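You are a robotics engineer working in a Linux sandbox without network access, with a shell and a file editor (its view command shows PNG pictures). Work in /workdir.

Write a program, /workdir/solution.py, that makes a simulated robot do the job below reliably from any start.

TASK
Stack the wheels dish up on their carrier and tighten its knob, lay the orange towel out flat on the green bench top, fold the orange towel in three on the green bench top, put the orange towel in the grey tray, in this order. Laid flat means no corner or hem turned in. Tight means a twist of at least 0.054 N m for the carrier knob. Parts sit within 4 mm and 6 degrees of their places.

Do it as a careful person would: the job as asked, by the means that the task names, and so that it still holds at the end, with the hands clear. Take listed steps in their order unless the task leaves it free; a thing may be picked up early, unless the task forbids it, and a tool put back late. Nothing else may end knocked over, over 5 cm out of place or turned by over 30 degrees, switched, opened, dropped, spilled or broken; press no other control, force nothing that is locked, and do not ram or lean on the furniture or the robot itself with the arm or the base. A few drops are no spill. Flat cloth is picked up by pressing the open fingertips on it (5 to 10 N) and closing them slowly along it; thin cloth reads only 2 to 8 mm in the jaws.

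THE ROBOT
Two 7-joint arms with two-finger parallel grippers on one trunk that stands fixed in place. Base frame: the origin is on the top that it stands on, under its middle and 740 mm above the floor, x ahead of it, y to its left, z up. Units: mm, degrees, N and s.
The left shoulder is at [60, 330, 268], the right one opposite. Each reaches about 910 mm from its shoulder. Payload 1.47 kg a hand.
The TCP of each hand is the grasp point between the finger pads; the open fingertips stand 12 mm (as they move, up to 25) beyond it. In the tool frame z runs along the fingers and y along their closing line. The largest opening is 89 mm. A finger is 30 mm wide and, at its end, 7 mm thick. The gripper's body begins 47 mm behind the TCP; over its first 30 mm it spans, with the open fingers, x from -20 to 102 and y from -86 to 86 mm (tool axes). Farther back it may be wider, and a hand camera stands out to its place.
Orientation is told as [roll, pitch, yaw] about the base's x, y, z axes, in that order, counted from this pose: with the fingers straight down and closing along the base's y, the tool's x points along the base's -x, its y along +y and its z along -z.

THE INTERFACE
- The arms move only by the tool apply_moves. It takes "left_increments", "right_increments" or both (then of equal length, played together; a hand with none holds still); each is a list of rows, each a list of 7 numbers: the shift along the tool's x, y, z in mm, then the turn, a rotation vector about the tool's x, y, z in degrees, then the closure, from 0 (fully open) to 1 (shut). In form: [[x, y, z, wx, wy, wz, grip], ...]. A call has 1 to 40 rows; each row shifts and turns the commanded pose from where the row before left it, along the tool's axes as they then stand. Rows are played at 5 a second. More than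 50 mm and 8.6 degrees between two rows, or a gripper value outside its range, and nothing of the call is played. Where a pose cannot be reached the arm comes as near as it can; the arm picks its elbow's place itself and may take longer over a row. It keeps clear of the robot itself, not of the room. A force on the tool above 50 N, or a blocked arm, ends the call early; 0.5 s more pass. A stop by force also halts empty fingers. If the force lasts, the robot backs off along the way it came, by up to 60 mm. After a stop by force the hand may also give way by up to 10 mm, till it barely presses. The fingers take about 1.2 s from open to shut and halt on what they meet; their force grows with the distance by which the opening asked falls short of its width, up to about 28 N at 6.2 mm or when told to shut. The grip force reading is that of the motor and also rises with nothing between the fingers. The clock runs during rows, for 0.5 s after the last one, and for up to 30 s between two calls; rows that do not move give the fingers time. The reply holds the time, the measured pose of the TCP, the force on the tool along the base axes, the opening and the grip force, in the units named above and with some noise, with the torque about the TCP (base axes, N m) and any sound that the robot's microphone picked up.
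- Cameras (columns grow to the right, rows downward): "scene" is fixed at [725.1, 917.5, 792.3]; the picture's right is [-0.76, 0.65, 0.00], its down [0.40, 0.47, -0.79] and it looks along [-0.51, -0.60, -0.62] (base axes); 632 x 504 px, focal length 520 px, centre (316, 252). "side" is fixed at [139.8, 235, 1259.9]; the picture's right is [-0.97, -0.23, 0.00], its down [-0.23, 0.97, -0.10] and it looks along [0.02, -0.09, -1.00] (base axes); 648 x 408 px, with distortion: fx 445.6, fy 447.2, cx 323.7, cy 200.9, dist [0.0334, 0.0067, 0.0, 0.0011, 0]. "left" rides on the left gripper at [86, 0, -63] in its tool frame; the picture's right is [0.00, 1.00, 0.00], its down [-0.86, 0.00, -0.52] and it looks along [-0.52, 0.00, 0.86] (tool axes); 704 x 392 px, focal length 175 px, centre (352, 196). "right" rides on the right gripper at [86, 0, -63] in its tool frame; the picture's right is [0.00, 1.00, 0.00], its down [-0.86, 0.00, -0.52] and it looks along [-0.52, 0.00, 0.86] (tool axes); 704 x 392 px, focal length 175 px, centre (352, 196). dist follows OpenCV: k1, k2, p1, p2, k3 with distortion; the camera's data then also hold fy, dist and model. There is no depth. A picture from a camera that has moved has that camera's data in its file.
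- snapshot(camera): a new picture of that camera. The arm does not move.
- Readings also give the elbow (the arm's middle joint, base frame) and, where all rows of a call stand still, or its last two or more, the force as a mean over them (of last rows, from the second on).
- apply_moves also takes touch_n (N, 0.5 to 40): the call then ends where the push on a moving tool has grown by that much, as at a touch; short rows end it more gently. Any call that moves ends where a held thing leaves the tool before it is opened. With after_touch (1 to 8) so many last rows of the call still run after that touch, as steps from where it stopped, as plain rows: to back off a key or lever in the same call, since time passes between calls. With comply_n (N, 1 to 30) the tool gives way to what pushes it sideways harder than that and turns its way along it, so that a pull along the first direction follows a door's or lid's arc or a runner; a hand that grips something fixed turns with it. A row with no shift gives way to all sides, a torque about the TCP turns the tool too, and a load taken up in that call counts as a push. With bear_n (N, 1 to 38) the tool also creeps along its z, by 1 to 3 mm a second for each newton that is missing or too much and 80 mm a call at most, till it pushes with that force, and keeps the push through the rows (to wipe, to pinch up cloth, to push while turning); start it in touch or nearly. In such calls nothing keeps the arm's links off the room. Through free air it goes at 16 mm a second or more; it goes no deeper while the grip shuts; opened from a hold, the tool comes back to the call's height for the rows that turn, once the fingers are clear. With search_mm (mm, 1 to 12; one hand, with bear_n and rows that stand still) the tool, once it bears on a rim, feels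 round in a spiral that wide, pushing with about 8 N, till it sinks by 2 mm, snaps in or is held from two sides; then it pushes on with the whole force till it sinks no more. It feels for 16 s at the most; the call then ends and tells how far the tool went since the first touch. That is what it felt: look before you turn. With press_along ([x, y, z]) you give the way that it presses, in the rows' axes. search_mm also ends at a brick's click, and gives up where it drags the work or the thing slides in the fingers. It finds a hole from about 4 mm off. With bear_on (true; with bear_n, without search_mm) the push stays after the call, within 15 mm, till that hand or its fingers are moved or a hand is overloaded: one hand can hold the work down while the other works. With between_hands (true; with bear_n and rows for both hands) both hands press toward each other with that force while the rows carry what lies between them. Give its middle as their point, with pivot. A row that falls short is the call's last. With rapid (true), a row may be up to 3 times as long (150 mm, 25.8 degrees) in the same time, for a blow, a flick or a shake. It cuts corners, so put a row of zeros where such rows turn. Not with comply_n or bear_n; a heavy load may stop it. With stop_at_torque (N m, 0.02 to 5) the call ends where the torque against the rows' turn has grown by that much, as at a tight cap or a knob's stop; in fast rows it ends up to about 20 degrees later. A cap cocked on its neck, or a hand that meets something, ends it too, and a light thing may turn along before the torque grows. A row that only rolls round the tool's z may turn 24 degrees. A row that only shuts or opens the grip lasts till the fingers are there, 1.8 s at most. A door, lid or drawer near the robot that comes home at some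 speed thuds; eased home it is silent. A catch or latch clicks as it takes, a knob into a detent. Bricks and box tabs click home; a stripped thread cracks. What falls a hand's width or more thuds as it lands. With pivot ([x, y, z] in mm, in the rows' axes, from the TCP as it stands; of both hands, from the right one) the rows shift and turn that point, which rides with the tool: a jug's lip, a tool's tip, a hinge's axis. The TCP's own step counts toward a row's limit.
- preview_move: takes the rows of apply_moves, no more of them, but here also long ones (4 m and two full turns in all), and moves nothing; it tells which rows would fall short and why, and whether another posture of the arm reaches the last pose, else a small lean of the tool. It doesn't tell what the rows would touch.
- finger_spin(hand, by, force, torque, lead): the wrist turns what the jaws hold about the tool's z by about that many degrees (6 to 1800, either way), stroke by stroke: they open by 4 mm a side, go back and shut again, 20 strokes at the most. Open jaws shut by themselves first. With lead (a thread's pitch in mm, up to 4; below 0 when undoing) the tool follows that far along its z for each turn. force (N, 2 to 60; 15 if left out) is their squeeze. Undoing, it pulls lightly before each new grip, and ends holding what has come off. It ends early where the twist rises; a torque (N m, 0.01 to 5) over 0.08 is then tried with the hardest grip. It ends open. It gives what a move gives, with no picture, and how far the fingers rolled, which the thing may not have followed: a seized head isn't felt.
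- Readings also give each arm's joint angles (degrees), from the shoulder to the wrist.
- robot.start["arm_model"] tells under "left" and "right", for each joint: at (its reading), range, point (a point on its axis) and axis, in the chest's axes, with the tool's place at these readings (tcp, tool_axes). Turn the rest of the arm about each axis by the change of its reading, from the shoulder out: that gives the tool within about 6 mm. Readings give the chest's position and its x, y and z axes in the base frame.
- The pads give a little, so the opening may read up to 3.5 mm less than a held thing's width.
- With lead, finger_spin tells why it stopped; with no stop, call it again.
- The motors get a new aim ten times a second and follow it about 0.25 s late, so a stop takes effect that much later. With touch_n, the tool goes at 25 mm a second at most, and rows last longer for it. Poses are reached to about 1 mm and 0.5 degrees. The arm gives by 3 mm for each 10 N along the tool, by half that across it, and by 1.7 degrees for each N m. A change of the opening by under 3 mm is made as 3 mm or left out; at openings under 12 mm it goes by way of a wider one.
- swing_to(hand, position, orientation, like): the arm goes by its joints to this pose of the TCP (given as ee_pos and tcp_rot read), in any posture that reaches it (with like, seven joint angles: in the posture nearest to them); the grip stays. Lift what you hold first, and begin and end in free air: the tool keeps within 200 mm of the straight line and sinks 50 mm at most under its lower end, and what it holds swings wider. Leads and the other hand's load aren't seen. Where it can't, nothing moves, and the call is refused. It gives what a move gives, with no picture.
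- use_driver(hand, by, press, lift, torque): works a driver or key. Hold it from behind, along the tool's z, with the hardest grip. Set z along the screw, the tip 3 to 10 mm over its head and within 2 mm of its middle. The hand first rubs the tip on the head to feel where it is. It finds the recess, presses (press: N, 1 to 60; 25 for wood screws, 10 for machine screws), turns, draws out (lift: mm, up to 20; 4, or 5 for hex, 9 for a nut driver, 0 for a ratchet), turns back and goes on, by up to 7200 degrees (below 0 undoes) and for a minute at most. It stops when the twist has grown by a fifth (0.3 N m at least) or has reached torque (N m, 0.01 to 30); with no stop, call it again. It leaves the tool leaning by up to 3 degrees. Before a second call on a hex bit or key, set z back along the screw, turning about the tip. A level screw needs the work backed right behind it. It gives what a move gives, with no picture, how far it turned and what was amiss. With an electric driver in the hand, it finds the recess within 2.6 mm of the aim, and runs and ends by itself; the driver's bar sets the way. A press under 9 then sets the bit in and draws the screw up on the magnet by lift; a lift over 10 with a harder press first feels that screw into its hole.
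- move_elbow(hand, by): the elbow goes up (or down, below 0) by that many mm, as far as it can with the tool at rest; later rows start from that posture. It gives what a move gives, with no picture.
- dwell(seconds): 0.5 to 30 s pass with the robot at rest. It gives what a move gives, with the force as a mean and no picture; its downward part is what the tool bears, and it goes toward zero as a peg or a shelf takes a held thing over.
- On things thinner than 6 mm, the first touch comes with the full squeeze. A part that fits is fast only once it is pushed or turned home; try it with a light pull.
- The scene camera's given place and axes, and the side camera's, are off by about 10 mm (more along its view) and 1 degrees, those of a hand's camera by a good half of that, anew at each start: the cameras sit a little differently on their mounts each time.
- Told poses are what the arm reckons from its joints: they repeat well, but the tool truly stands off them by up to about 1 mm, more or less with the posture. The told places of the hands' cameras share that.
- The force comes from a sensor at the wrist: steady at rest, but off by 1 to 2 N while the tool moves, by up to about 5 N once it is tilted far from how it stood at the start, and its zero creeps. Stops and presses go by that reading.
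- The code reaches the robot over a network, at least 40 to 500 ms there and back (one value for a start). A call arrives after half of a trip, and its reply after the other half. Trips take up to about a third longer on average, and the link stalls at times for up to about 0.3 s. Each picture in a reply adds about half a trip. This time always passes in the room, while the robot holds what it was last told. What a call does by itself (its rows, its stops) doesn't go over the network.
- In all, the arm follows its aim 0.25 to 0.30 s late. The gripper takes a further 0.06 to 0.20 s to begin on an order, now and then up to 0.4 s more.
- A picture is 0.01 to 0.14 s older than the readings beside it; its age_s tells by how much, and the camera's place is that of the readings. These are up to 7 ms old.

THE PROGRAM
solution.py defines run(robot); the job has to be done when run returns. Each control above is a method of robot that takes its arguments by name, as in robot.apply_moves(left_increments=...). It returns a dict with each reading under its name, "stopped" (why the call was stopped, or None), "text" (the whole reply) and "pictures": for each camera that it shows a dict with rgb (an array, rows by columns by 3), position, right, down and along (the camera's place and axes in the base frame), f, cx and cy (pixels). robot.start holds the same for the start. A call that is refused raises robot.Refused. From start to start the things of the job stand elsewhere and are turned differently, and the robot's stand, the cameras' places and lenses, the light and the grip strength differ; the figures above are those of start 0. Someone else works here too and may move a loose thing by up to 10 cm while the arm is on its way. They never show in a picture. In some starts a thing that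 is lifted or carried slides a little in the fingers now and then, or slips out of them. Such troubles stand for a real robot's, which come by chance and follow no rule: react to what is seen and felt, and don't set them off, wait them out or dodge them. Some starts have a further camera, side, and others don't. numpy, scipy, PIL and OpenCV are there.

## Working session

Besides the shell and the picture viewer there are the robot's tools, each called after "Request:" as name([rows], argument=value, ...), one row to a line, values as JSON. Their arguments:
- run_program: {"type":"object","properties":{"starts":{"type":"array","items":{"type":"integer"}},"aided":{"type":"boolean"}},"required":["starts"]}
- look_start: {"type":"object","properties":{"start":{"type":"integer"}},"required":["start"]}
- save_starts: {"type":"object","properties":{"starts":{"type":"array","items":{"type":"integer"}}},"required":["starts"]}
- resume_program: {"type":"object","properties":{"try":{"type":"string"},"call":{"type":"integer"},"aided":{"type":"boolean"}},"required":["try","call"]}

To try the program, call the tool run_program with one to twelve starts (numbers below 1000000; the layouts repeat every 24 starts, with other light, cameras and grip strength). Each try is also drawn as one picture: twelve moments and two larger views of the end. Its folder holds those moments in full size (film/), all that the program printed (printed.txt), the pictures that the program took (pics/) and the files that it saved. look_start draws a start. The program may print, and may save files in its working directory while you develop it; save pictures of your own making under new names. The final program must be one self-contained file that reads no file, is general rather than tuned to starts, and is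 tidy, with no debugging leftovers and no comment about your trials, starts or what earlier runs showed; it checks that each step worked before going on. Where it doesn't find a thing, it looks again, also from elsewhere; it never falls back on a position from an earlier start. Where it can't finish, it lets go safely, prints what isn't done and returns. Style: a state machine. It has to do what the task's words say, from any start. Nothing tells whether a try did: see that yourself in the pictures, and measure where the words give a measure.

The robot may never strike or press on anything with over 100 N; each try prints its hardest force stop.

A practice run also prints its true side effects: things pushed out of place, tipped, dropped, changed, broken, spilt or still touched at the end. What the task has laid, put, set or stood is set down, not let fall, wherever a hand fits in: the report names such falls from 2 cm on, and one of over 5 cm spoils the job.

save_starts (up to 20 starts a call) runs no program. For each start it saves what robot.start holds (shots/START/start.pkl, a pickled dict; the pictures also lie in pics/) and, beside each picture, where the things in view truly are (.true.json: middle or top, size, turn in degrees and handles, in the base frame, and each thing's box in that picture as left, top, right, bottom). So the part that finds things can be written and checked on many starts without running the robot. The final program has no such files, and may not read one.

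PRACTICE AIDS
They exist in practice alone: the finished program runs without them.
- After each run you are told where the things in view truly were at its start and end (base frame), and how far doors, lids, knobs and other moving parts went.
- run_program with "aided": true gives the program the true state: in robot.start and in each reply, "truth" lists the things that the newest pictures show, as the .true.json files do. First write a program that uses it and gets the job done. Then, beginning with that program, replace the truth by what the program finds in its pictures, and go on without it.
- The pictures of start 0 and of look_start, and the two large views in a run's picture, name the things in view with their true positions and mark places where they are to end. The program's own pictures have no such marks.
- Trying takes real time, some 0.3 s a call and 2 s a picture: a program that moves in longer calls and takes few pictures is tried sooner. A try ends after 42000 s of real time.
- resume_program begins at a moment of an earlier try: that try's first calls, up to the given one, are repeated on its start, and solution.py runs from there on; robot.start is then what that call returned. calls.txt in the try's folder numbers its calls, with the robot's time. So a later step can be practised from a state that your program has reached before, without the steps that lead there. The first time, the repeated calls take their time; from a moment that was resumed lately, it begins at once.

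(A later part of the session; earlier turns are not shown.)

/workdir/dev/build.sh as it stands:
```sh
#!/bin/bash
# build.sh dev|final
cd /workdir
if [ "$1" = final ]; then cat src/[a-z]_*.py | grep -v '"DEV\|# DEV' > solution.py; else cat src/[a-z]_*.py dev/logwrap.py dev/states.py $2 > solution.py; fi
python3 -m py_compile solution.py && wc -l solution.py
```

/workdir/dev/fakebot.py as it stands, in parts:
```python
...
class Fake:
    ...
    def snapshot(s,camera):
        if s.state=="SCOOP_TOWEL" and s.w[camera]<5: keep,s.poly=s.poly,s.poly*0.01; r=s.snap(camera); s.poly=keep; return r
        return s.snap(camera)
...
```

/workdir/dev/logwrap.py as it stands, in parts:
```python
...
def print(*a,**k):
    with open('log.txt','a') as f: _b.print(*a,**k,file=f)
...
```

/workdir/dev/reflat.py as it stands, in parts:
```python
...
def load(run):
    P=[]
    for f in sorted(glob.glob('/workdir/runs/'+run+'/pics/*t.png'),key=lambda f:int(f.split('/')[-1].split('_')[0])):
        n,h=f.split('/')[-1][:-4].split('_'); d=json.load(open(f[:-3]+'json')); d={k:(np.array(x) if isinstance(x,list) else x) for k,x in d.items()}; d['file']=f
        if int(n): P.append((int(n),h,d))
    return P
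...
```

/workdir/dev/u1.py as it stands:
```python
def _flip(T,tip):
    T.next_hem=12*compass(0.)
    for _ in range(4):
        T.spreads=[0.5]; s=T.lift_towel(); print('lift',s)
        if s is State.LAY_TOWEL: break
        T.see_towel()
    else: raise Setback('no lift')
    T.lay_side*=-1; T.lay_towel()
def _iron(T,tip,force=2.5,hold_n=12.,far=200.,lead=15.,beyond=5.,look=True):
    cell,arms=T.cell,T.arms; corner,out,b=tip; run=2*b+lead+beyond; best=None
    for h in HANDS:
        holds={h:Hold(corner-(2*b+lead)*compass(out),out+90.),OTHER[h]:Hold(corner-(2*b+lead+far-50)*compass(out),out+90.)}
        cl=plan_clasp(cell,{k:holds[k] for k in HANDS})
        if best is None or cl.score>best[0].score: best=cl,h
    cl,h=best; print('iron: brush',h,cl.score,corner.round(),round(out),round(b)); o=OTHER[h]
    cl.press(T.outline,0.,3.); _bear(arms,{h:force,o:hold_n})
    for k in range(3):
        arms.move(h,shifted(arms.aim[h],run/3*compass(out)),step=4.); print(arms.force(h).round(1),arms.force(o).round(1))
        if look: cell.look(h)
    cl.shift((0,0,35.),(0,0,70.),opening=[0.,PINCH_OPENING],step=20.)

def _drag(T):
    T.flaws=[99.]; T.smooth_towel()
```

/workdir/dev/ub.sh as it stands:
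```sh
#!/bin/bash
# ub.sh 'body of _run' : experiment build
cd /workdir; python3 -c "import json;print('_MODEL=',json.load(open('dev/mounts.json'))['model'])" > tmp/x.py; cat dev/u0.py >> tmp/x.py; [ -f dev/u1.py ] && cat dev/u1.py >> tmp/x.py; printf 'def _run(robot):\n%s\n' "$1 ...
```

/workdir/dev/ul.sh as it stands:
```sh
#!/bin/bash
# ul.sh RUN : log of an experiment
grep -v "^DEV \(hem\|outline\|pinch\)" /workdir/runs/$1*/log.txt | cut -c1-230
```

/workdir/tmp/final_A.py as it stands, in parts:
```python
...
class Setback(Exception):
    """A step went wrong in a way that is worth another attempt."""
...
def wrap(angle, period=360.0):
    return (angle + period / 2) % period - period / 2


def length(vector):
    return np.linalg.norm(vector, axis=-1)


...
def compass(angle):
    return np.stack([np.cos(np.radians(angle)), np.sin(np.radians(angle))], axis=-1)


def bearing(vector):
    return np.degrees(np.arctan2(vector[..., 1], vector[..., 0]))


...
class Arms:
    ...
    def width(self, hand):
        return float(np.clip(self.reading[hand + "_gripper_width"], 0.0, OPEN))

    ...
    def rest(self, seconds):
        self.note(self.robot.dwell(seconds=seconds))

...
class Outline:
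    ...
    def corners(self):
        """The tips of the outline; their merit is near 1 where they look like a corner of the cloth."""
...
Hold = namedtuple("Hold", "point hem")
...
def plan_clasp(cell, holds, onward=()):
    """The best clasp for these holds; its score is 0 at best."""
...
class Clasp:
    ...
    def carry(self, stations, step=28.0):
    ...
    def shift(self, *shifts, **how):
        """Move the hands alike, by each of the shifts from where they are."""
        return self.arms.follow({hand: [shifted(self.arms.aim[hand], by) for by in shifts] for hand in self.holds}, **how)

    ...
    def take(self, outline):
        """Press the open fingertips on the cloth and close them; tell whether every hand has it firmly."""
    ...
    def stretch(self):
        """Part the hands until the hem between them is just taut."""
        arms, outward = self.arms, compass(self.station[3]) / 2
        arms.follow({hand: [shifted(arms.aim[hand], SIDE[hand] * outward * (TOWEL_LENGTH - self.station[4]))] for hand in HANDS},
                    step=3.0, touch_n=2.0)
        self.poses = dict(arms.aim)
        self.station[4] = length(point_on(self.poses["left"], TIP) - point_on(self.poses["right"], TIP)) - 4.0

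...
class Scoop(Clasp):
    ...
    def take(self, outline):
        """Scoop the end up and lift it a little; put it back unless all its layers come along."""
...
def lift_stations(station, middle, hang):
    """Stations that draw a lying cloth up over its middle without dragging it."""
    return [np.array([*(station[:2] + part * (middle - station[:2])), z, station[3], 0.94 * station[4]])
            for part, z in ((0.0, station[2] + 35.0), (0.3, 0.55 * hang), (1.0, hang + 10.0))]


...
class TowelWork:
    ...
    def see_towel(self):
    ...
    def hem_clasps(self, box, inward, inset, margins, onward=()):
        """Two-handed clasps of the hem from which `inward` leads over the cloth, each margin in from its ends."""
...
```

Request:
resume_program(try="042_start31", call=342, aided=true)

```text
start 31: the program ran to its end; ended at 949 s after 104 calls; force stops 0; side effects: none; picture: runs/048_start31/film.png
truly, at the start (base frame, mm): wheel carrier middle [419.0, 278.0, 64.0], turned 156.0 degrees; dish wheel middle [319.0, 76.0, 13.0], turned 172.0 degrees; dish wheel middle [163.0, 77.0, 13.0], turned 6.0 degrees; dish wheel middle [258.0, 315.0, 13.0], turned -42.0 degrees; dish wheel middle [229.0, 216.0, 13.0], turned 127.0 degrees; carrier knob middle [441.0, 116.0, 9.0], turned 95.0 degrees; orange towel middle [344.0, -176.0, 13.0], its own corners [[296.0, -246.0, 1.0], [262.0, -158.0, 1.0], [496.0, -143.0, 4.0], [399.0, -209.0, 9.0]], 38% lying open; green bench top top [180.0, -120.0, 0.0], turned 90.0 degrees; grey tray top [315.0, -448.0, 4.0], turned 116.0 degrees; grey tray middle [315.0, -448.0, 13.0], turned 116.0 degrees
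truly, at the end (base frame, mm): wheel carrier middle [419.0, 277.0, 64.0], turned 156.0 degrees; dish wheel middle [419.0, 278.0, 79.0], turned 172.0 degrees; dish wheel middle [419.0, 277.0, 105.0], turned 5.0 degrees; dish wheel middle [420.0, 278.0, 27.0], turned 162.0 degrees; dish wheel middle [420.0, 277.0, 53.0], turned 127.0 degrees; carrier knob middle [419.0, 277.0, 126.0], turned -31.0 degrees; orange towel middle [354.0, -5.0, 2.0], its own corners [[217.0, 134.0, 13.0], [241.0, -79.0, 2.0], [512.0, -142.0, 9.0], [516.0, 92.0, 1.0]], 86% lying open; green bench top top [180.0, -120.0, 0.0], turned 90.0 degrees; grey tray top [315.0, -448.0, 4.0], turned 116.0 degrees
```

```bash
cd /workdir; dev/ul.sh 048 | grep -v "DEV \(corn\|unw\|carry\)" | tail -32;  python3 dev/upics.py 048 280 -20 230 24
```

```text
DEV widths [2.6, 2.6]
lift State.LAY_TOWEL
DEV site [305.   0.   0. 217.]
DEV side same 180
RESULT flip blunt [16, 9] flaw [8, 1] sides 29 65 [[134, 119, 12], [159, -94, 2], [418, -178, 9], [429, 58, 1]] 0.87 # 27
DEV drag 352 45.0 0
RESULT drag blunt [14, 8] flaw [5, -1] sides 23 58 [[177, 113, 13], [199, -100, 2], [463, -186, 9], [475, 54, 1]] 0.88 # 39
iron: brush left -3.0 [496.  68.] 397 14
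forces {'left': array([-0.2,  0.4,  3.1]), 'right': array([-1.5, -1. ,  9.9])}
[-1.7 -0.8  2.5] [-0.8 -0.3  9.4]
[-2.5 -1.4  3.3] [0.4 0.9 8.4]
[-3.3 -2.2  4.8] [0.6 1.  8.2]
RESULT iron blunt [13, 5] flaw [4, -3] sides 28 58 [[198, 122, 13], [219, -92, 2], [485, -162, 10], [495, 71, 1]] 0.85 # 79
iron: brush left -3.0 [513.  84.] 399 13
forces {'left': array([ 0.2, -0.1,  2.3]), 'right': array([-2. , -0.8, 12.2])}
[-2.4 -0.7  3.8] [-1.4 -0.4 11.9]
[-2.5 -1.5  3.8] [-0.3  0.6 10.8]
[-3.6 -2.2  5.1] [ 0.5  1.2 10.1]
RESULT iron blunt [13, 7] flaw [4, -2] sides 28 59 [[217, 134, 13], [241, -79, 2], [512, -142, 9], [516, 92, 1]] 0.86 # 104
```

View /workdir/tmp/a.png

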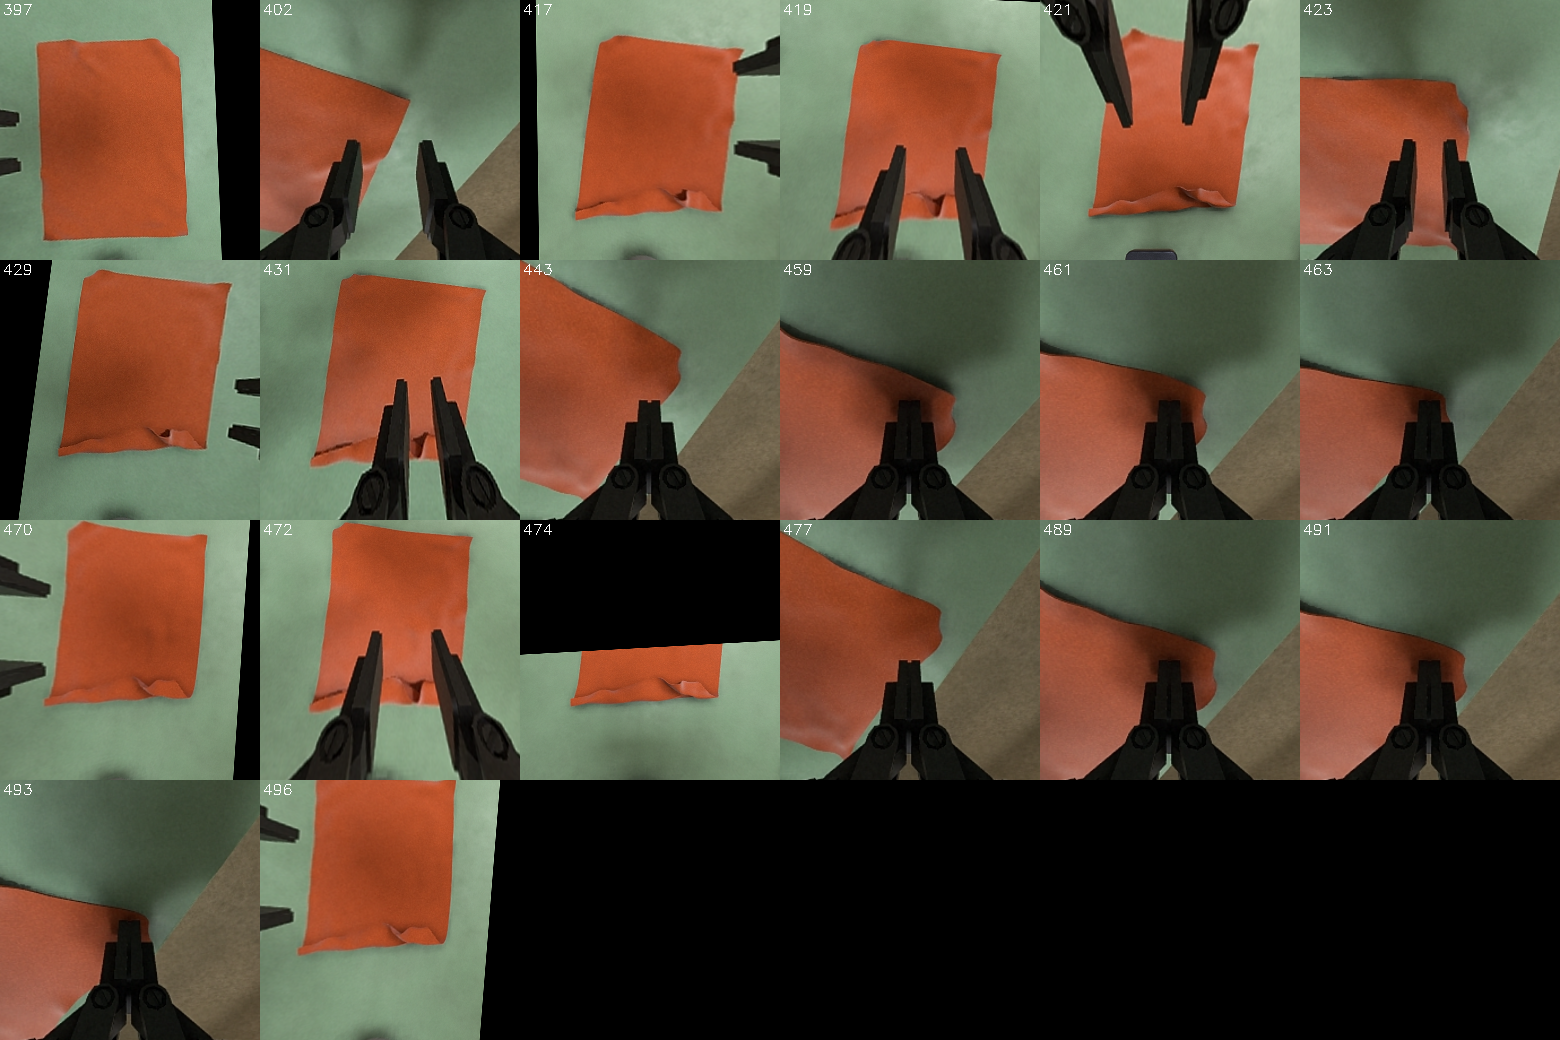

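```bash
cd /workdir && grep -l "rapid" dev/*.py tmp/*.py 2>/dev/null | head; sed -n '1,/^class Linkage/p' src/a_core.py | sed -n '12,260p'
```

```text
dev/e2.py
dev/e3.py
dev/fakebot.py
tmp/final_A.py
import cv2
import numpy as np
from scipy.optimize import least_squares
from scipy.spatial.transform import Rotation

# The robot.
HANDS = ("left", "right")
OTHER = {"left": "right", "right": "left"}
SIDE = {"left": 1.0, "right": -1.0}
SHOULDER = {"left": np.array([60.0, 330.0, 268.0]), "right": np.array([60.0, -330.0, 268.0])}
UPPER_ARM, FOREARM, WRIST_OFFSET, HAND_LENGTH = 297.7, 351.2, 76.0, 247.0
SHOULDER_HOUSING = 88.0  # how far its middle stands out to the inner side of the arm
WRIST_SPAN = (142.0, 638.0)  # least and greatest distance from the shoulder to the wrist
ROLL_LIMIT = 165.0
ELBOW_SWING_LIMIT = 120.0  # sideways from its highest place
WOUND_UP = 80.0  # twist of the upper arm beyond which raising the elbow no longer undoes it
ELBOW_BACK_LIMIT = -100.0  # there is a wall behind the robot
OPEN = 88.9
CAMERA = (92.0, 0.0, -72.0)  # middle of a hand camera's housing, in the tool frame

# The things.
WHEEL_COUNT, WHEEL_RADIUS, WHEEL_HEIGHT = 4, 28.0, 26.0
HUB_RADIUS, HUB_HEIGHT = 22.5, 25.5
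KNOB_RADIUS, KNOB_HEIGHT, KNOB_NECK, THREAD_PITCH = 14.5, 18.0, 5.0, 1.25
FOOT_RADIUS, FOOT_HEIGHT, ROD_TOP = 45.0, 14.0, 127.0
STACK_TOP = FOOT_HEIGHT + WHEEL_COUNT * WHEEL_HEIGHT
TOWEL_LENGTH, TOWEL_WIDTH = 356.0, 254.0
TRAY_LENGTH, TRAY_WIDTH, TRAY_HEIGHT, TRAY_FLOOR = 330.0, 200.0, 25.0, 4.0


class Setback(Exception):
    """A step went wrong in a way that is worth another attempt."""


class NoWay(Setback):
    """No clear way was found for an arm, and nothing has moved."""


# ---------------------------------------------------------------------------------- geometry

def wrap(angle, period=360.0):
    return (angle + period / 2) % period - period / 2


def length(vector):
    return np.linalg.norm(vector, axis=-1)


def unit(vector):
    return vector / np.maximum(length(vector), 1e-9)[..., None]


def compass(angle):
    return np.stack([np.cos(np.radians(angle)), np.sin(np.radians(angle))], axis=-1)


def bearing(vector):
    return np.degrees(np.arctan2(vector[..., 1], vector[..., 0]))


def turned(points, angle):
    return np.asarray(points) @ np.array([compass(angle), compass(angle + 90)])


def azimuth(hand, point):
    return bearing(point[..., :2] - SHOULDER[hand][:2])


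def at_height(point, z):
    return np.array([point[0], point[1], z], float)


def shifted(pose, shift):
    """The pose moved by an (x, y) or (x, y, z) shift."""
    moved = np.array(pose, float)
    moved[..., :len(shift)] += shift
    return moved


def raised(pose, by):
    return shifted(pose, (0.0, 0.0, by))


def backed_off(pose, by):
    """The pose(s) drawn back along the fingers."""
    return np.concatenate([point_on(pose, (0.0, 0.0, -by)), pose[..., 3:]], axis=-1)


def axes_of(pose):
    """The tool's axes, as columns, for one pose or an array of them."""
    flat = np.reshape(pose, (-1, 6))
    cos, sin = compass(flat[:, 3]).T
    zero = np.zeros(len(flat))
    upright = np.stack([cos, sin, zero, sin, -cos, zero, zero, zero, zero - 1], -1).reshape(-1, 3, 3)
    lean = Rotation.from_rotvec(np.stack([-flat[:, 5], flat[:, 4], zero], -1), degrees=True)
    return (lean.as_matrix() @ upright).reshape(np.shape(pose)[:-1] + (3, 3))


def pose_of(position, axes):
    up = -axes[:, 2]
    lean = unit(up[:2]) * math.degrees(math.atan2(length(up[:2]), up[2]))
    side = Rotation.from_rotvec([lean[1], -lean[0], 0.0], degrees=True).apply(axes[:, 0])
    return np.array([*position, bearing(side), *lean])


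def pose_holding(point, offset, heading, lean=(0.0, 0.0)):
    """The pose(s) at which the tool-frame point `offset` lies at `point`."""
    shape = np.broadcast_shapes(np.shape(point)[:-1], np.shape(heading), np.shape(lean)[:-1])
    pose = np.zeros(shape + (6,))
    pose[..., 3], pose[..., 4:] = heading, lean
    pose[..., :3] = point - point_on(pose, offset)
    return pose


def point_on(pose, offset):
    """Where the tool-frame point `offset` lies at this pose."""
    return pose[..., :3] + (axes_of(pose) @ np.asarray(offset, float)[..., None])[..., 0]


def offset_of(pose, point):
    return axes_of(pose).T @ (point - pose[:3])


def tip_length(opening):
    """How far the fingertips stand beyond the TCP; they swing out on 55 mm links."""
    return math.sqrt(55.0 ** 2 - (opening / 2 - 9.0) ** 2) - 30.0


def resampled(path, count):
    """`count` evenly numbered points along a sequence of poses or points."""
    path = np.asarray(path, float)
    where = np.linspace(0, len(path) - 1, count)
    return np.stack([np.interp(where, np.arange(len(path)), column) for column in path.T], -1)


# --------------------------------------------------------------------------- room for the arms

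class Block(namedtuple("Block", "centre radius top half angle", defaults=((0.0, 0.0), 0.0))):
    """An upright obstacle: a rectangle with the given half sides, grown by a radius."""

    def gap(self, points):
        """Distance in plan from the points to the outline, negative inside."""
        along = compass(self.angle)
        x, y = points[..., 0] - self.centre[0], points[..., 1] - self.centre[1]
        u = np.abs(x * along[0] + y * along[1]) - self.half[0]
        v = np.abs(y * along[0] - x * along[1]) - self.half[1]
        return corner_distance(u, v) - self.radius

    def distance(self, points):
        return corner_distance(self.gap(points), points[..., 2] - self.top)


def corner_distance(u, v):
    return np.hypot(np.maximum(u, 0), np.maximum(v, 0)) + np.minimum(np.maximum(u, v), 0)


TRUNK = [Block((0.0, 0.0), 26.0, 1500.0), Block((0.0, 0.0), 48.0, 100.0),
         Block((-12.0, 0.0), 4.0, 130.0, (78.0, 26.0))]
PEDESTALS = [Block(SHOULDER[hand][:2], radius, top) for hand in HANDS
             for radius, top in ((50.0, 320.0), (64.0, 12.0))]


def hand_balls(opening, load):
    """Balls [x, y, z, radius] in the tool frame that cover the hand, its camera and a round load."""
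    y, z = opening / 2, tip_length(opening)
    balls = [(*CAMERA, 28), (58, 0, -103, 18), (-48, 0, -105, 30),
             (0, 0, -145, 48), (0, 0, -200, 48), (0, 0, -250, 50)] + ([(0, 0, 19, load)] if load else [])
    for s in (-1, 1):
        balls += [(8, s * (y + 4), z - 7, 7), (-8, s * (y + 4), z - 7, 7), (0, s * (y + 7), z - 30, 15),
                  (0, s * (y + 20), z - 58, 22), (0, s * 25, -85, 38)]
    return np.array(balls, float)


def posture(hand, pose, axes):
    """Wrist and elbow of the elbow-up posture, and the mm that it has to spare of reach and from the wall."""
    shoulder, tool_z = SHOULDER[hand], axes[..., 2]
    heel = pose[..., :3] - HAND_LENGTH * tool_z
    outward = unit((heel - shoulder) * [1, 1, 0])
    wrist = heel - WRIST_OFFSET * unit(outward - (outward * tool_z).sum(-1, keepdims=True) * tool_z)
    span, ahead = length(wrist - shoulder), ((wrist - shoulder) * outward).sum(-1)
    bend = np.arccos(np.clip((UPPER_ARM ** 2 + span ** 2 - FOREARM ** 2) / (2 * UPPER_ARM * span), -1, 1))
    rise = (np.arctan2(wrist[..., 2] - shoulder[2], ahead) + bend)[..., None]
    elbow = shoulder + UPPER_ARM * (np.cos(rise) * outward + np.sin(rise) * [0, 0, 1])
    from_wall = wall_gap(elbow, SIDE[hand] * outward[..., 1])
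    return wrist, elbow, np.minimum.reduce([span - WRIST_SPAN[0], WRIST_SPAN[1] - span, ahead - 110.0, from_wall - 5.0])


def wall_gap(elbow, facing):
    """Room between the wall and the elbow. The forearm's housing stands far out on one side of it, and the
    upper arm's less far on the other; `facing` is the cosine between the forearm's side and the wall's."""
    return elbow[..., 0] - np.maximum(30.0 * np.abs(facing), 85.0 * facing - 20.0) - ELBOW_BACK_LIMIT


class Body:
    """One arm as a set of balls, at a pose or an array of poses."""

    def __init__(self, hand, pose, opening, load=0.0, first_joint=None):
        self.hand, self.pose = hand, pose
        axes, balls = axes_of(pose), hand_balls(opening, load)
        wrist, elbow, self.spare = posture(hand, pose, axes)
        self.span = length(wrist - SHOULDER[hand])
        outer_side = SIDE[hand] * unit(np.cross([0, 0, 1], wrist - SHOULDER[hand]))
        housing = -outer_side if first_joint is None else np.append(compass(-SIDE[hand] * (first_joint + 90.0)), 0.0)
        links = [wrist + 60.0 * outer_side, SHOULDER[hand] + SHOULDER_HOUSING * housing]
        links += [wrist + t * (elbow - wrist) for t in (0.0, 0.25, 0.5, 0.75, 1.0)]
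        links += [elbow + t * (SHOULDER[hand] - elbow) for t in (0.3, 0.6, 1.0)]
        self.in_hand = len(balls)
        self.centres = np.concatenate([pose[..., None, :3] + balls[:, :3] @ np.swapaxes(axes, -1, -2),
                                       np.stack(links, -2)], -2)
        self.radii = np.concatenate([balls[:, 3], [55, 78, 58, 58, 58, 62, 68, 62, 62, 75]])

    def roll(self):
        """How far the last joint may be turned; a sideways lean turns it, the more so with an inward one."""
        ahead, lean = azimuth(self.hand, self.centres[..., 5, :]), self.pose[..., 4:]
        outward, sideways = (lean * compass(ahead)).sum(-1), (lean * compass(ahead + 90.0)).sum(-1)
        upright = self.pose[..., 3] - ahead
        return np.maximum(np.abs(upright), np.abs(upright - sideways * np.clip(1.0 - 0.05 * outward, 0.7, 2.5)))

    def room(self, blocks):
        """The least margin at each pose: of reach, of wrist roll and to the obstacles."""
        count = self.in_hand
        hand, radii = self.centres[..., :count, :], self.radii[:count]
        margins = [self.spare, ROLL_LIMIT - self.roll(),
                   hand[..., 0, 2] - radii[0], (hand[..., 0] - radii).min(-1) - ELBOW_BACK_LIMIT + 50.0,
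                   (length(hand - SHOULDER[self.hand]) - radii).min(-1) - 90.0]
        other_arm = Block(SHOULDER[OTHER[self.hand]][:2], 76.0, 600.0)
        margins += [(block.distance(self.centres) - self.radii).min(-1) for block in TRUNK]
        margins += [(block.distance(hand) - radii).min(-1) for block in [other_arm, *PEDESTALS, *blocks]]
        return np.minimum.reduce(margins)

    def gap_to(self, other):
        apart = length(self.centres[..., :, None, :] - other.centres[..., None, :, :])
        return (apart - self.radii[:, None] - other.radii).min((-1, -2))


def arc(hand, start, goal, bulge, delay):
    """Poses from start to goal that go round the shoulder rather than past it. A `delay` over 1 puts off the roll."""
    def polar(pose):
        angle = azimuth(hand, pose)
        return [angle, length(pose[:2] - SHOULDER[hand][:2]), pose[2], pose[3] - angle,
                pose[4:] @ compass(angle), pose[4:] @ compass(angle + 90)]

    count = 2 + int(max(length(goal[:3] - start[:3]) / 55.0, length(goal[3:] - start[3:]) / 20.0, bulge / 20.0))
    angle, reach, z, roll, out, across = resampled([polar(start), polar(goal)], count).T
    part = np.linspace(0.0, 1.0, count)
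    reach = reach + bulge * np.sin(math.pi * part)
    roll = roll[0] + (roll[-1] - roll[0]) * part / (part + delay * (1.0 - part))
    lean = compass(angle) * out[:, None] + compass(angle + 90) * across[:, None]
    return np.column_stack([SHOULDER[hand][:2] + compass(angle) * reach[:, None], z, angle + roll, lean])
```

```bash
cd /workdir && grep -n "rapid" dev/e2.py dev/e3.py | cut -c1-220 | head; sed -n '/    def go(/,/    def look_at_tray/p' src/c_cell.py | head -120
```

```text
dev/e2.py:10:    b.move('over',left=swing(b,'left',[*gl,130],yl,G(34)),right=swing(b,'right',[gr[0]-50,gr[1]-120,130],yr,G(34)),rapid=True)
dev/e2.py:30:    b.move('look',left=swing(b,'left',[400,200,300],fl,G(34)),right=swing(b,'right',[300,y,160],180,0,31),rapid=True)
dev/e3.py:14:        b.move('over',left=swing(b,'left',[*(gl+e*30),100],yl,G(w0)),right=swing(b,'right',[*(gr-e*30),100],yr,G(w0)),rapid=True)
dev/e3.py:30:        b.move('look',left=swing(b,'left',[450,200,200],-90,G(34)),right=swing(b,'right',[340,y+50,200],90,0,31),rapid=True)
dev/e3.py:35:    h='right'; b.move('park',left=swing(b,'left',[200,700,300],180,0),rapid=True)
dev/e3.py:38:        b.move('over',**{h:swing(b,h,w-off+[0,0,150],yaw,0,-22)},rapid=True)
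dev/e3.py:42:        b.move('carry',**{h:swing(b,h,np.array([*C[:2],165])-off,yaw,1,-22)},rapid=True)
dev/e3.py:50:    b.move('over',**{h:swing(b,h,[*K[:2],170],yaw,G(55))},rapid=True)
dev/e3.py:53:    b.move('carry',**{h:swing(b,h,[*C[:2],175],yaw,1)},rapid=True)
    def go(self, goals, **how):
        """Bring the hands to their goals, by way of their waiting places if they hinder each other."""
        self.unwind(goals)
        try:
            self.go_straight(goals, **how)
        except NoWay:
            self.park(load=how.get("load", 0.0))
            self.go_straight(goals, **how)

    def go_straight(self, goals, **how):
        """A hand without a goal goes to wait at the side, and goes first if the other comes near its shoulder."""
        idle = {hand: parked(hand) for hand in HANDS if hand not in goals and not self.is_waiting(hand)}
        for hand, goal in goals.items():
            if OTHER[hand] not in goals and length(goal[:2] - SHOULDER[OTHER[hand]][:2]) < 300.0:
                self.arms.travel(idle, self.blocks(), **how)
                self.make_way(hand, goal[None])
                idle = {}
        self.arms.travel({**idle, **goals}, self.blocks(), **how)

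    def park(self, **how):
        self.arms.travel({hand: parked(hand) for hand in HANDS if not self.is_waiting(hand)}, self.blocks(), **how)

    def unwind(self, hands):
        """Bring back to its plain posture an arm that has wound up about its upper link."""
        arms = self.arms
        wound = [hand for hand in hands if abs(arms.joints(hand)[2]) > (45.0 if self.is_waiting(hand) else WOUND_UP)]
        if wound and not any(map(arms.holds, HANDS)):
            self.park()
            for hand in wound:
                print("DEV unwind", hand, round(arms.joints(hand)[2]))
                arms.swing(hand, parked(hand), waiting_angles(PARKED, -PARKED))

    def make_way(self, hand, poses):
        """Turn the housing on the waiting arm's shoulder away if this hand comes close to it at these poses."""
        arms, waiting = self.arms, OTHER[hand]
        margins = np.minimum(Body(hand, poses, arms.width(hand)).gap_to(arms.body(waiting)) - 35.0,
                             length(poses[:, :2] - SHOULDER[waiting][:2]) - 250.0)
        toward = SIDE[waiting] * azimuth(waiting, poses[margins.argmin()])
        first_joint = -90.0 - toward + (95.0 if toward > -30.0 else -95.0)
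        if margins.min() < 0.0 and self.is_waiting(waiting) and abs(arms.joints(waiting)[0] - first_joint) > 25.0:
            print("DEV make way", waiting, round(first_joint))
            arms.swing(waiting, aside(waiting), waiting_angles(ASIDE, first_joint))

    def free_hands(self):
        """Set down whatever the hands hold, open them and draw them up clear of the things."""
        arms = self.arms
        arms.rest(1.0)
        lowered = {hand: [raised(arms.aim[hand], min(30.0 - arms.aim[hand][2], 0.0))] for hand in HANDS if arms.holds(hand)}
        if lowered:
            arms.follow(lowered, step=5.0, touch_n=5.0)
        for hand in HANDS:
            aim = arms.aim[hand]
            arms.move(hand, aim, raised(aim, np.clip(175.0 - aim[2], 0.0, 70.0)),
                      opening=min(arms.width(hand) + 24.0, OPEN), step=20.0)

    def look_down_on(self, points, z, ahead=0.0, hands=HANDS):
        """Get the points into one picture, with their middle about `ahead` of the TCP on the camera's side."""
        middle, options = np.mean(points, axis=0), []
        for hand in hands:
            poses = np.array([upright_over(hand, within_reach(hand, middle + shift, 300.0, 640.0), z, roll)
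                              for shift in level_grid((-120, -120), (161, 121), 40.0, 0.0).reshape(-1, 3)[:, :2] for roll in HEADINGS])
            side, present = compass(poses[:, 3]), self.arms.aim[hand]
            slopes = (((points - poses[:, None, :2]) * side[:, None]).sum(-1) - CAMERA[0]) / (z - CAMERA[2])
            score = (np.minimum(Body(hand, poses, self.arms.width(hand)).room(self.blocks()), 20.0)
                     - 80.0 * np.abs(slopes - np.clip(slopes, *SLOPES_IN_VIEW)).max(1)
                     - 0.06 * length(poses[:, :2] + ahead * side - middle)
                     - 0.02 * np.abs(poses[:, 3] - present[3]) - 0.003 * length(poses[:, :2] - present[:2])
                     - 10.0 * (length(poses[:, :2] - SHOULDER[OTHER[hand]][:2]) < 250.0))
            options.append((score.max(), hand, poses[score.argmax()]))
        _, hand, pose = max(options, key=lambda option: option[0])
        self.go({hand: pose})
        return self.look(hand)

    def survey(self):
        """Look over the whole bench, each time from other places."""
        ahead, roll = [(365.0, 0.0), (330.0, 90.0), (430.0, -45.0)][self.surveys % 3]
        self.surveys += 1
        pictures = []
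        for middle in (165.0, -165.0):
            self.go({hand: np.array([ahead, middle + 285.0 * SIDE[hand], 320.0, roll * SIDE[hand], 0.0, 0.0])
                     for hand in HANDS}, opening=OPEN)
            pictures += [(hand, self.look(hand).picture) for hand in HANDS]
        self.take_stock(pictures)
        for hand in reversed(HANDS):
            if self.wheels and not self.hand_eye.is_known(hand):
                self.calibrate(hand)
                self.take_stock(pictures)

    def take_stock(self, pictures):
        views = [View(picture, self.hand_eye.mount[hand]) for hand, picture in pictures]
        bench = Bench(views)
        if self.bench is None or bench.area > 0.97 * self.bench.area:
            self.bench = bench

        def best_first(finder):
            found = [(fit, view) for view in views for fit in finder(view, self.bench)]
            found.sort(key=lambda pair: length(pair[0].centre - pair[1].position[:2]) - 400.0 * pair[0].share)
            return [fit for fit, _ in found]

        self.carrier = next((fit.centre for fit in best_first(find_carriers)), None)
        self.knob = next((fit.centre for fit in best_first(find_knobs)), None)
        self.towel = next((fit.centre for fit in best_first(find_towels)), None)
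        self.tray = next(iter(best_first(find_trays)), self.tray)
        self.wheels = far_apart(fit.centre for fit in best_first(self.loose_hubs))
        self.strays = far_apart(place for view in views for place, _ in self.stray_patches(view))

    def loose_hubs(self, view, bench):
        """Fits of the wheels that lie level on the bench."""
        fits = find_hubs(view, bench)
        if self.carrier is None:
            return fits
        top = view.on_plane(view.project(at_height(self.carrier, hub_level(self.stacked))), HUB_HEIGHT)
        return [fit for fit in fits if length(fit.centre - top) > 35.0 and length(fit.centre - self.carrier) > FOOT_RADIUS + 18.0]

    def stray_patches(self, view):
        """(place, pixels) of the yellow patches that belong neither to a level wheel nor to the top of the stack."""
        hubs = [(wheel, HUB_HEIGHT) for wheel in self.wheels]
        hubs += [(self.carrier, hub_level(self.stacked))] * (self.stacked > 0 and self.carrier is not None)
        patches = [(view.on_plane(patch.mean(0), STRAY_LEVEL), patch) for patch in blobs(view.hub_mask(), 12)
                   if all(length(view.on_plane(patch.mean(0), z) - hub) > HUB_RADIUS for hub, z in hubs)]
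```

```bash
cd /workdir && cat >> dev/u1.py <<'EOF'
def _true(T,tag):
    r=T.cell.robot; r.snapshot(camera='scene'); t=[t for t in r.truth or [] if 'towel' in t['name']]
    c=np.array(t[0]['own_corners']) if t else None
    print('TRUE',tag,round(T.arms.reading['clock']),None if c is None else c.round(1).tolist()); return c
def _hang(T,near,hand='left',at=(300.,60.),z=490.):
    for k in range(5):
        T.see_towel(); corner=min(T.outline.corners(),key=lambda c:length(c.point-near))
        cl=plan_clasp(T.cell,{hand:Hold(corner.point+corner.inward*(20.+3*k),bearing(corner.inward)+90.)})
        if cl.take(T.outline): break
    else: raise Setback('no pinch')
    cl.carry(lift_stations(cl.station,np.array(at),z-10.)); return cl
EOF
dev/ub.sh '    T=_fresh(robot,31).towel; A=T.arms; cl=_hang(T,np.array([96.,114.])); c=_true(T,"hung")
    low=c[c[:,2].argmin()]
    A.travel({"right":np.array([low[0],low[1]-130,max(low[2],70.)+25,-90.,0.,-45.])},T.cell.blocks(),opening=OPEN); T.cell.look("right")
    for k in range(3):
        A.rest(30.); _true(T,"wait"); T.cell.look("right")
    A.move("right",shifted(A.aim["right"],(0,-150,40)))
    for d,n in (((0,1,0),1),((1,0,0),1),((1,0,0),2),((0,0,1),1)):
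        p=A.aim["left"]; d=np.array(d,float)
        path=[shifted(p,s*60.*d) for s in (1,-1)*6]+[p]
        print(A.follow({"left":path},step=121./n,rapid=True)); A.rest(3.); _true(T,"shake %s %d w=%.1f"%(d,n,A.width("left")))
    A.move("right",shifted(A.aim["right"],(0,150,-40))); T.cell.look("right")'
```

```text
2672 solution.py
```

Request:
resume_program(try="042_start31", call=342, aided=true)

```text
start 31: the program ran to its end; ended at 935 s after 38 calls; force stops 0; side effects: tyre towel is still touched; picture: runs/049_start31/film.png
truly, at the start (base frame, mm): wheel carrier middle [419.0, 278.0, 64.0], turned 156.0 degrees; dish wheel middle [319.0, 76.0, 13.0], turned 172.0 degrees; dish wheel middle [163.0, 77.0, 13.0], turned 6.0 degrees; dish wheel middle [258.0, 315.0, 13.0], turned -42.0 degrees; dish wheel middle [229.0, 216.0, 13.0], turned 127.0 degrees; carrier knob middle [441.0, 116.0, 9.0], turned 95.0 degrees; orange towel middle [344.0, -176.0, 13.0], its own corners [[296.0, -246.0, 1.0], [262.0, -158.0, 1.0], [496.0, -143.0, 4.0], [399.0, -209.0, 9.0]], 38% lying open; green bench top top [180.0, -120.0, 0.0], turned 90.0 degrees; grey tray top [315.0, -448.0, 4.0], turned 116.0 degrees; grey tray middle [315.0, -448.0, 13.0], turned 116.0 degrees
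truly, at the end (base frame, mm): wheel carrier middle [419.0, 277.0, 64.0], turned 156.0 degrees; dish wheel middle [419.0, 278.0, 79.0], turned 172.0 degrees; dish wheel middle [419.0, 277.0, 105.0], turned 5.0 degrees; dish wheel middle [420.0, 278.0, 27.0], turned 162.0 degrees; dish wheel middle [420.0, 277.0, 53.0], turned 127.0 degrees; carrier knob middle [419.0, 277.0, 126.0], turned -31.0 degrees; orange towel middle [304.0, 59.0, 291.0], its own corners [[353.0, 39.0, 174.0], [257.0, 60.0, 107.0], [272.0, 53.0, 274.0], [299.0, 57.0, 504.0]], 15% lying open; green bench top top [180.0, -120.0, 0.0], turned 90.0 degrees; grey tray top [315.0, -448.0, 4.0], turned 116.0 degrees
```

```bash
cd /workdir; dev/ul.sh 049 | grep -v "DEV \(corn\|unw\|carry\)" | tail -32;  ls runs/049_start31/pics | grep png | tr '\n' ' '
```

```text
DEV widths [2.3]
TRUE hung 801 [[354.0, 56.0, 173.0], [262.0, 68.0, 127.0], [260.0, 42.0, 270.0], [298.0, 57.0, 503.0]]
TRUE wait 834 [[348.0, 45.0, 173.0], [256.0, 62.0, 128.0], [262.0, 46.0, 270.0], [298.0, 57.0, 503.0]]
TRUE wait 865 [[348.0, 45.0, 173.0], [256.0, 62.0, 128.0], [262.0, 46.0, 270.0], [298.0, 57.0, 503.0]]
TRUE wait 896 [[348.0, 45.0, 173.0], [256.0, 62.0, 128.0], [262.0, 46.0, 270.0], [298.0, 57.0, 503.0]]
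DEV swung right 23
None
TRUE shake [0. 1. 0.] 1 w=2.3 907 [[348.0, 44.0, 172.0], [251.0, 74.0, 112.0], [267.0, 49.0, 271.0], [299.0, 57.0, 503.0]]
None
TRUE shake [1. 0. 0.] 1 w=2.3 915 [[352.0, 37.0, 174.0], [256.0, 61.0, 107.0], [277.0, 55.0, 274.0], [299.0, 56.0, 503.0]]
None
TRUE shake [1. 0. 0.] 2 w=2.3 924 [[345.0, 21.0, 176.0], [261.0, 47.0, 107.0], [276.0, 57.0, 274.0], [299.0, 57.0, 503.0]]
None
TRUE shake [0. 0. 1.] 1 w=2.3 933 [[354.0, 39.0, 174.0], [257.0, 60.0, 106.0], [272.0, 53.0, 274.0], [299.0, 57.0, 504.0]]
393_left.png 395_scene.png 397_left.png 399_left.png 403_scene.png 405_right.png 407_scene.png 408_right.png 410_scene.png 411_right.png 413_scene.png 414_right.png 420_scene.png 423_scene.png 426_scene.png 429_scene.png 431_right.png 
```

```bash
cd /workdir && python3 - <<'EOF'
from PIL import Image
import numpy as np
p='runs/049_start31/pics/'
a=[Image.open(p+f).convert('RGB').crop((200,0,504,260)).resize((608,520),Image.LANCZOS) for f in ('414_right.png','431_right.png')]
Image.fromarray(np.hstack(a)).save('tmp/a.png')
EOF
```

```text
(no output)
```

View /workdir/tmp/a.png

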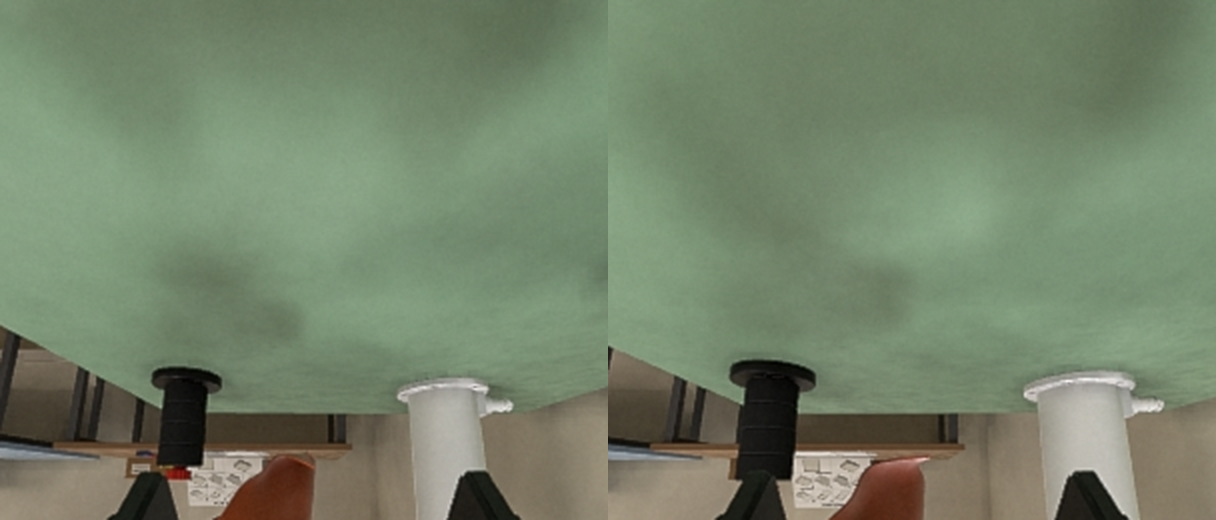

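```bash
cd /workdir && python3 - <<'EOF'
from PIL import Image
import numpy as np, json
p='runs/049_start31/pics/'
a=[Image.open(p+f).convert('RGB').crop((280,200,400,320)).rotate(180).resize((300,300),Image.LANCZOS) for f in ('414_right.png','431_right.png')]
for f in ('413','420','423'):
    d=json.load(open(p+f+'_scene.json')); v=np.array([280,55,150.])-d['position']; u=d['cx']+d['f']*(v@d['right'])/(v@d['along']); w=d['cy']+d['f']*(v@d['down'])/(v@d['along'])
    a.append(Image.open(p+f+'_scene.png').convert('RGB').crop((int(u-45),int(w-45),int(u+45),int(w+45))).resize((300,300),Image.LANCZOS))
Image.fromarray(np.hstack(a)).save('tmp/a.png')
EOF
```

```text
(no output)
```

View /workdir/tmp/a.png

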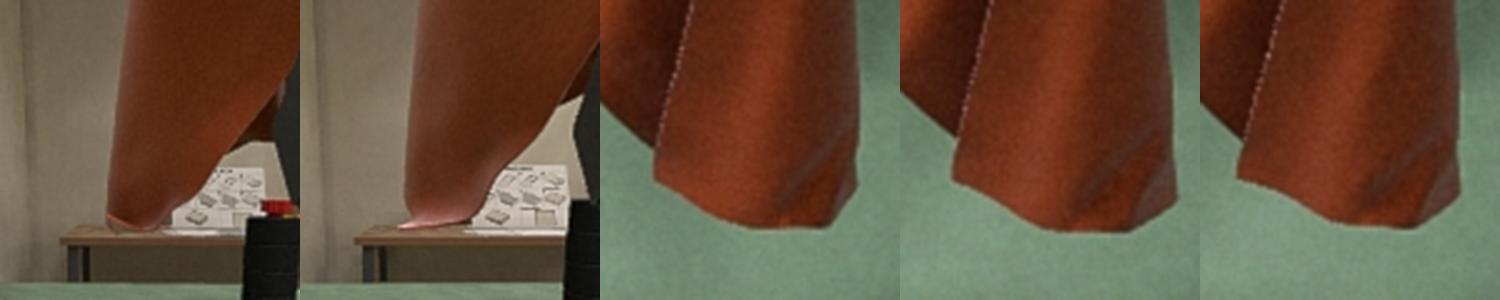

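```bash
cd /workdir && cat >> dev/u1.py <<'EOF'
def _hang2(T,inward,at=(330.,0.),z=430.):
    for k in range(6):
        T.see_towel(); box=T.shape; way=box.angle+wrap(inward-box.angle,180.); way+=180.*(abs(wrap(way-inward))>90)
        cl=max(T.hem_clasps(box,way,(18.,22.,14.)[k%3],(18.+6*(k//2),)),key=lambda c:c.score); T.clasp=cl
        T.lay_side=math.copysign(90.0, wrap(bearing(cl.station[:2]-T.cell.towel)-cl.station[3]))
        if cl.take(T.outline): break
    else: raise Setback('no pinch')
    cl.carry(lift_stations(cl.station,np.array(at),z-10.)); cl.stretch(); return cl
def _shake(T,cl,amp,n,cycles=5,up=0.,slack=0.):
    A=T.arms; d=np.array([*(amp*compass(cl.station[3]+90.)),up]); t0=A.reading['clock']
    path=[s*d for s in (1,-1)*cycles]+[0*d]
    r=cl.shift(*path,step=(2*length(d)+.5)/n,rapid=True); t1=A.reading['clock']; A.rest(3.)
    _true(T,'shake amp %d up %d n %d: %s %.1fs w=%s'%(amp,up,n,r,t1-t0,[A.width(h) for h in cl.holds]))
EOF
dev/ub.sh '    T=_fresh(robot,31).towel; A=T.arms; cl=_hang2(T,0.); A.rest(2.); _true(T,"hung")
    for amp,n,up in ((50,1,0),(74,1,0),(52,1,52),(70,2,0),(110,2,0),(74,1,0)):
        _shake(T,cl,amp,n,up=up)
    T.lay_towel(); _judge(T,"laid"); _drag(T); _judge(T,"drag")'
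```

```text
2678 solution.py
```

Request:
resume_program(try="042_start31", call=342, aided=true)

```text
start 31: the program ran to its end; ended at 928 s after 66 calls; force stops 0; side effects: none; picture: runs/050_start31/film.png
truly, at the start (base frame, mm): wheel carrier middle [419.0, 278.0, 64.0], turned 156.0 degrees; dish wheel middle [319.0, 76.0, 13.0], turned 172.0 degrees; dish wheel middle [163.0, 77.0, 13.0], turned 6.0 degrees; dish wheel middle [258.0, 315.0, 13.0], turned -42.0 degrees; dish wheel middle [229.0, 216.0, 13.0], turned 127.0 degrees; carrier knob middle [441.0, 116.0, 9.0], turned 95.0 degrees; orange towel middle [344.0, -176.0, 13.0], its own corners [[296.0, -246.0, 1.0], [262.0, -158.0, 1.0], [496.0, -143.0, 4.0], [399.0, -209.0, 9.0]], 38% lying open; green bench top top [180.0, -120.0, 0.0], turned 90.0 degrees; grey tray top [315.0, -448.0, 4.0], turned 116.0 degrees; grey tray middle [315.0, -448.0, 13.0], turned 116.0 degrees
truly, at the end (base frame, mm): wheel carrier middle [419.0, 277.0, 64.0], turned 156.0 degrees; dish wheel middle [419.0, 278.0, 79.0], turned 172.0 degrees; dish wheel middle [419.0, 277.0, 105.0], turned 5.0 degrees; dish wheel middle [420.0, 278.0, 27.0], turned 162.0 degrees; dish wheel middle [420.0, 277.0, 53.0], turned 127.0 degrees; carrier knob middle [419.0, 277.0, 126.0], turned -31.0 degrees; orange towel middle [328.0, -14.0, 1.0], its own corners [[511.0, 107.0, 1.0], [469.0, -119.0, 1.0], [149.0, -135.0, 1.0], [163.0, 111.0, 17.0]], 99% lying open; green bench top top [180.0, -120.0, 0.0], turned 90.0 degrees; grey tray top [315.0, -448.0, 4.0], turned 116.0 degrees
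```

```bash
cd /workdir; dev/ul.sh 050 | grep -v "DEV \(corn\|unw\|carry\)" | tail -32; cat > dev/hangpics.py <<'EOF'
"""hangpics.py RUN x y z half : scene pictures cropped round a point"""
import sys,glob,json,numpy as np
from PIL import Image,ImageDraw
p=glob.glob('/workdir/runs/'+sys.argv[1]+'*')[0]+'/pics/'; c=np.array(sys.argv[2:5],float); h=int(sys.argv[5]); a=[]
for f in sorted(glob.glob(p+'*_scene.png'),key=lambda f:int(f.split('/')[-1].split('_')[0]))[1:]:
    d=json.load(open(f[:-3]+'json')); v=c-d['position']; u=d['cx']+d['f']*(v@d['right'])/(v@d['along']); w=d['cy']+d['f']*(v@d['down'])/(v@d['along'])
    im=Image.open(f).convert('RGB').crop((int(u-h),int(w-h),int(u+h),int(w+h))).resize((380,380),Image.LANCZOS); ImageDraw.Draw(im).text((3,3),f.split('/')[-1]); a.append(np.array(im))
a=a[-8:]; a+=[a[0]*0]*(-len(a)%4)
Image.fromarray(np.vstack([np.hstack(a[i:i+4]) for i in range(0,len(a),4)])).save('/workdir/tmp/b.png')
EOF
python3 dev/hangpics.py 050 330 0 170 75; python3 dev/upics.py 050 280 0 230 6
```

```text
DEV widths [4.0, 3.6]
TRUE hung 827 [[343.0, 93.0, 97.0], [325.0, -123.0, 132.0], [338.0, -137.0, 428.0], [332.0, 98.0, 448.0]]
TRUE shake amp 50 up 0 n 1: None 3.7s w=[2.0, 3.3] 834 [[341.0, 94.0, 97.0], [329.0, -135.0, 118.0], [338.0, -137.0, 427.0], [332.0, 98.0, 448.0]]
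TRUE shake amp 74 up 0 n 1: None 2.9s w=[2.0, 2.6] 841 [[331.0, 109.0, 95.0], [306.0, -124.0, 110.0], [339.0, -139.0, 428.0], [332.0, 98.0, 448.0]]
TRUE shake amp 52 up 52 n 1: None 3.7s w=[2.0, 2.6] 848 [[338.0, 112.0, 96.0], [313.0, -125.0, 107.0], [339.0, -138.0, 428.0], [332.0, 98.0, 448.0]]
TRUE shake amp 70 up 0 n 2: None 4.9s w=[2.0, 2.6] 857 [[324.0, 111.0, 95.0], [311.0, -129.0, 107.0], [338.0, -138.0, 428.0], [332.0, 98.0, 447.0]]
TRUE shake amp 110 up 0 n 2: None 4.8s w=[2.0, 2.6] 865 [[330.0, 109.0, 95.0], [305.0, -131.0, 109.0], [338.0, -137.0, 429.0], [332.0, 98.0, 447.0]]
TRUE shake amp 74 up 0 n 1: None 3.3s w=[2.0, 2.6] 872 [[324.0, 107.0, 95.0], [310.0, -130.0, 109.0], [338.0, -137.0, 429.0], [332.0, 97.0, 447.0]]
DEV site [305.   0.   0. 233.]
DEV side same 180
RESULT laid blunt [24, 9] flaw [16, 1] sides -1 44 [[465, 110, 1], [425, -115, 1], [125, -144, 3], [118, 100, 18]] 0.97 # 51
DEV drag 359 45.0 0
RESULT drag blunt [23, 6] flaw [14, -3] sides -6 25 [[511, 107, 1], [469, -119, 1], [149, -135, 1], [163, 111, 17]] 0.99 # 66
```

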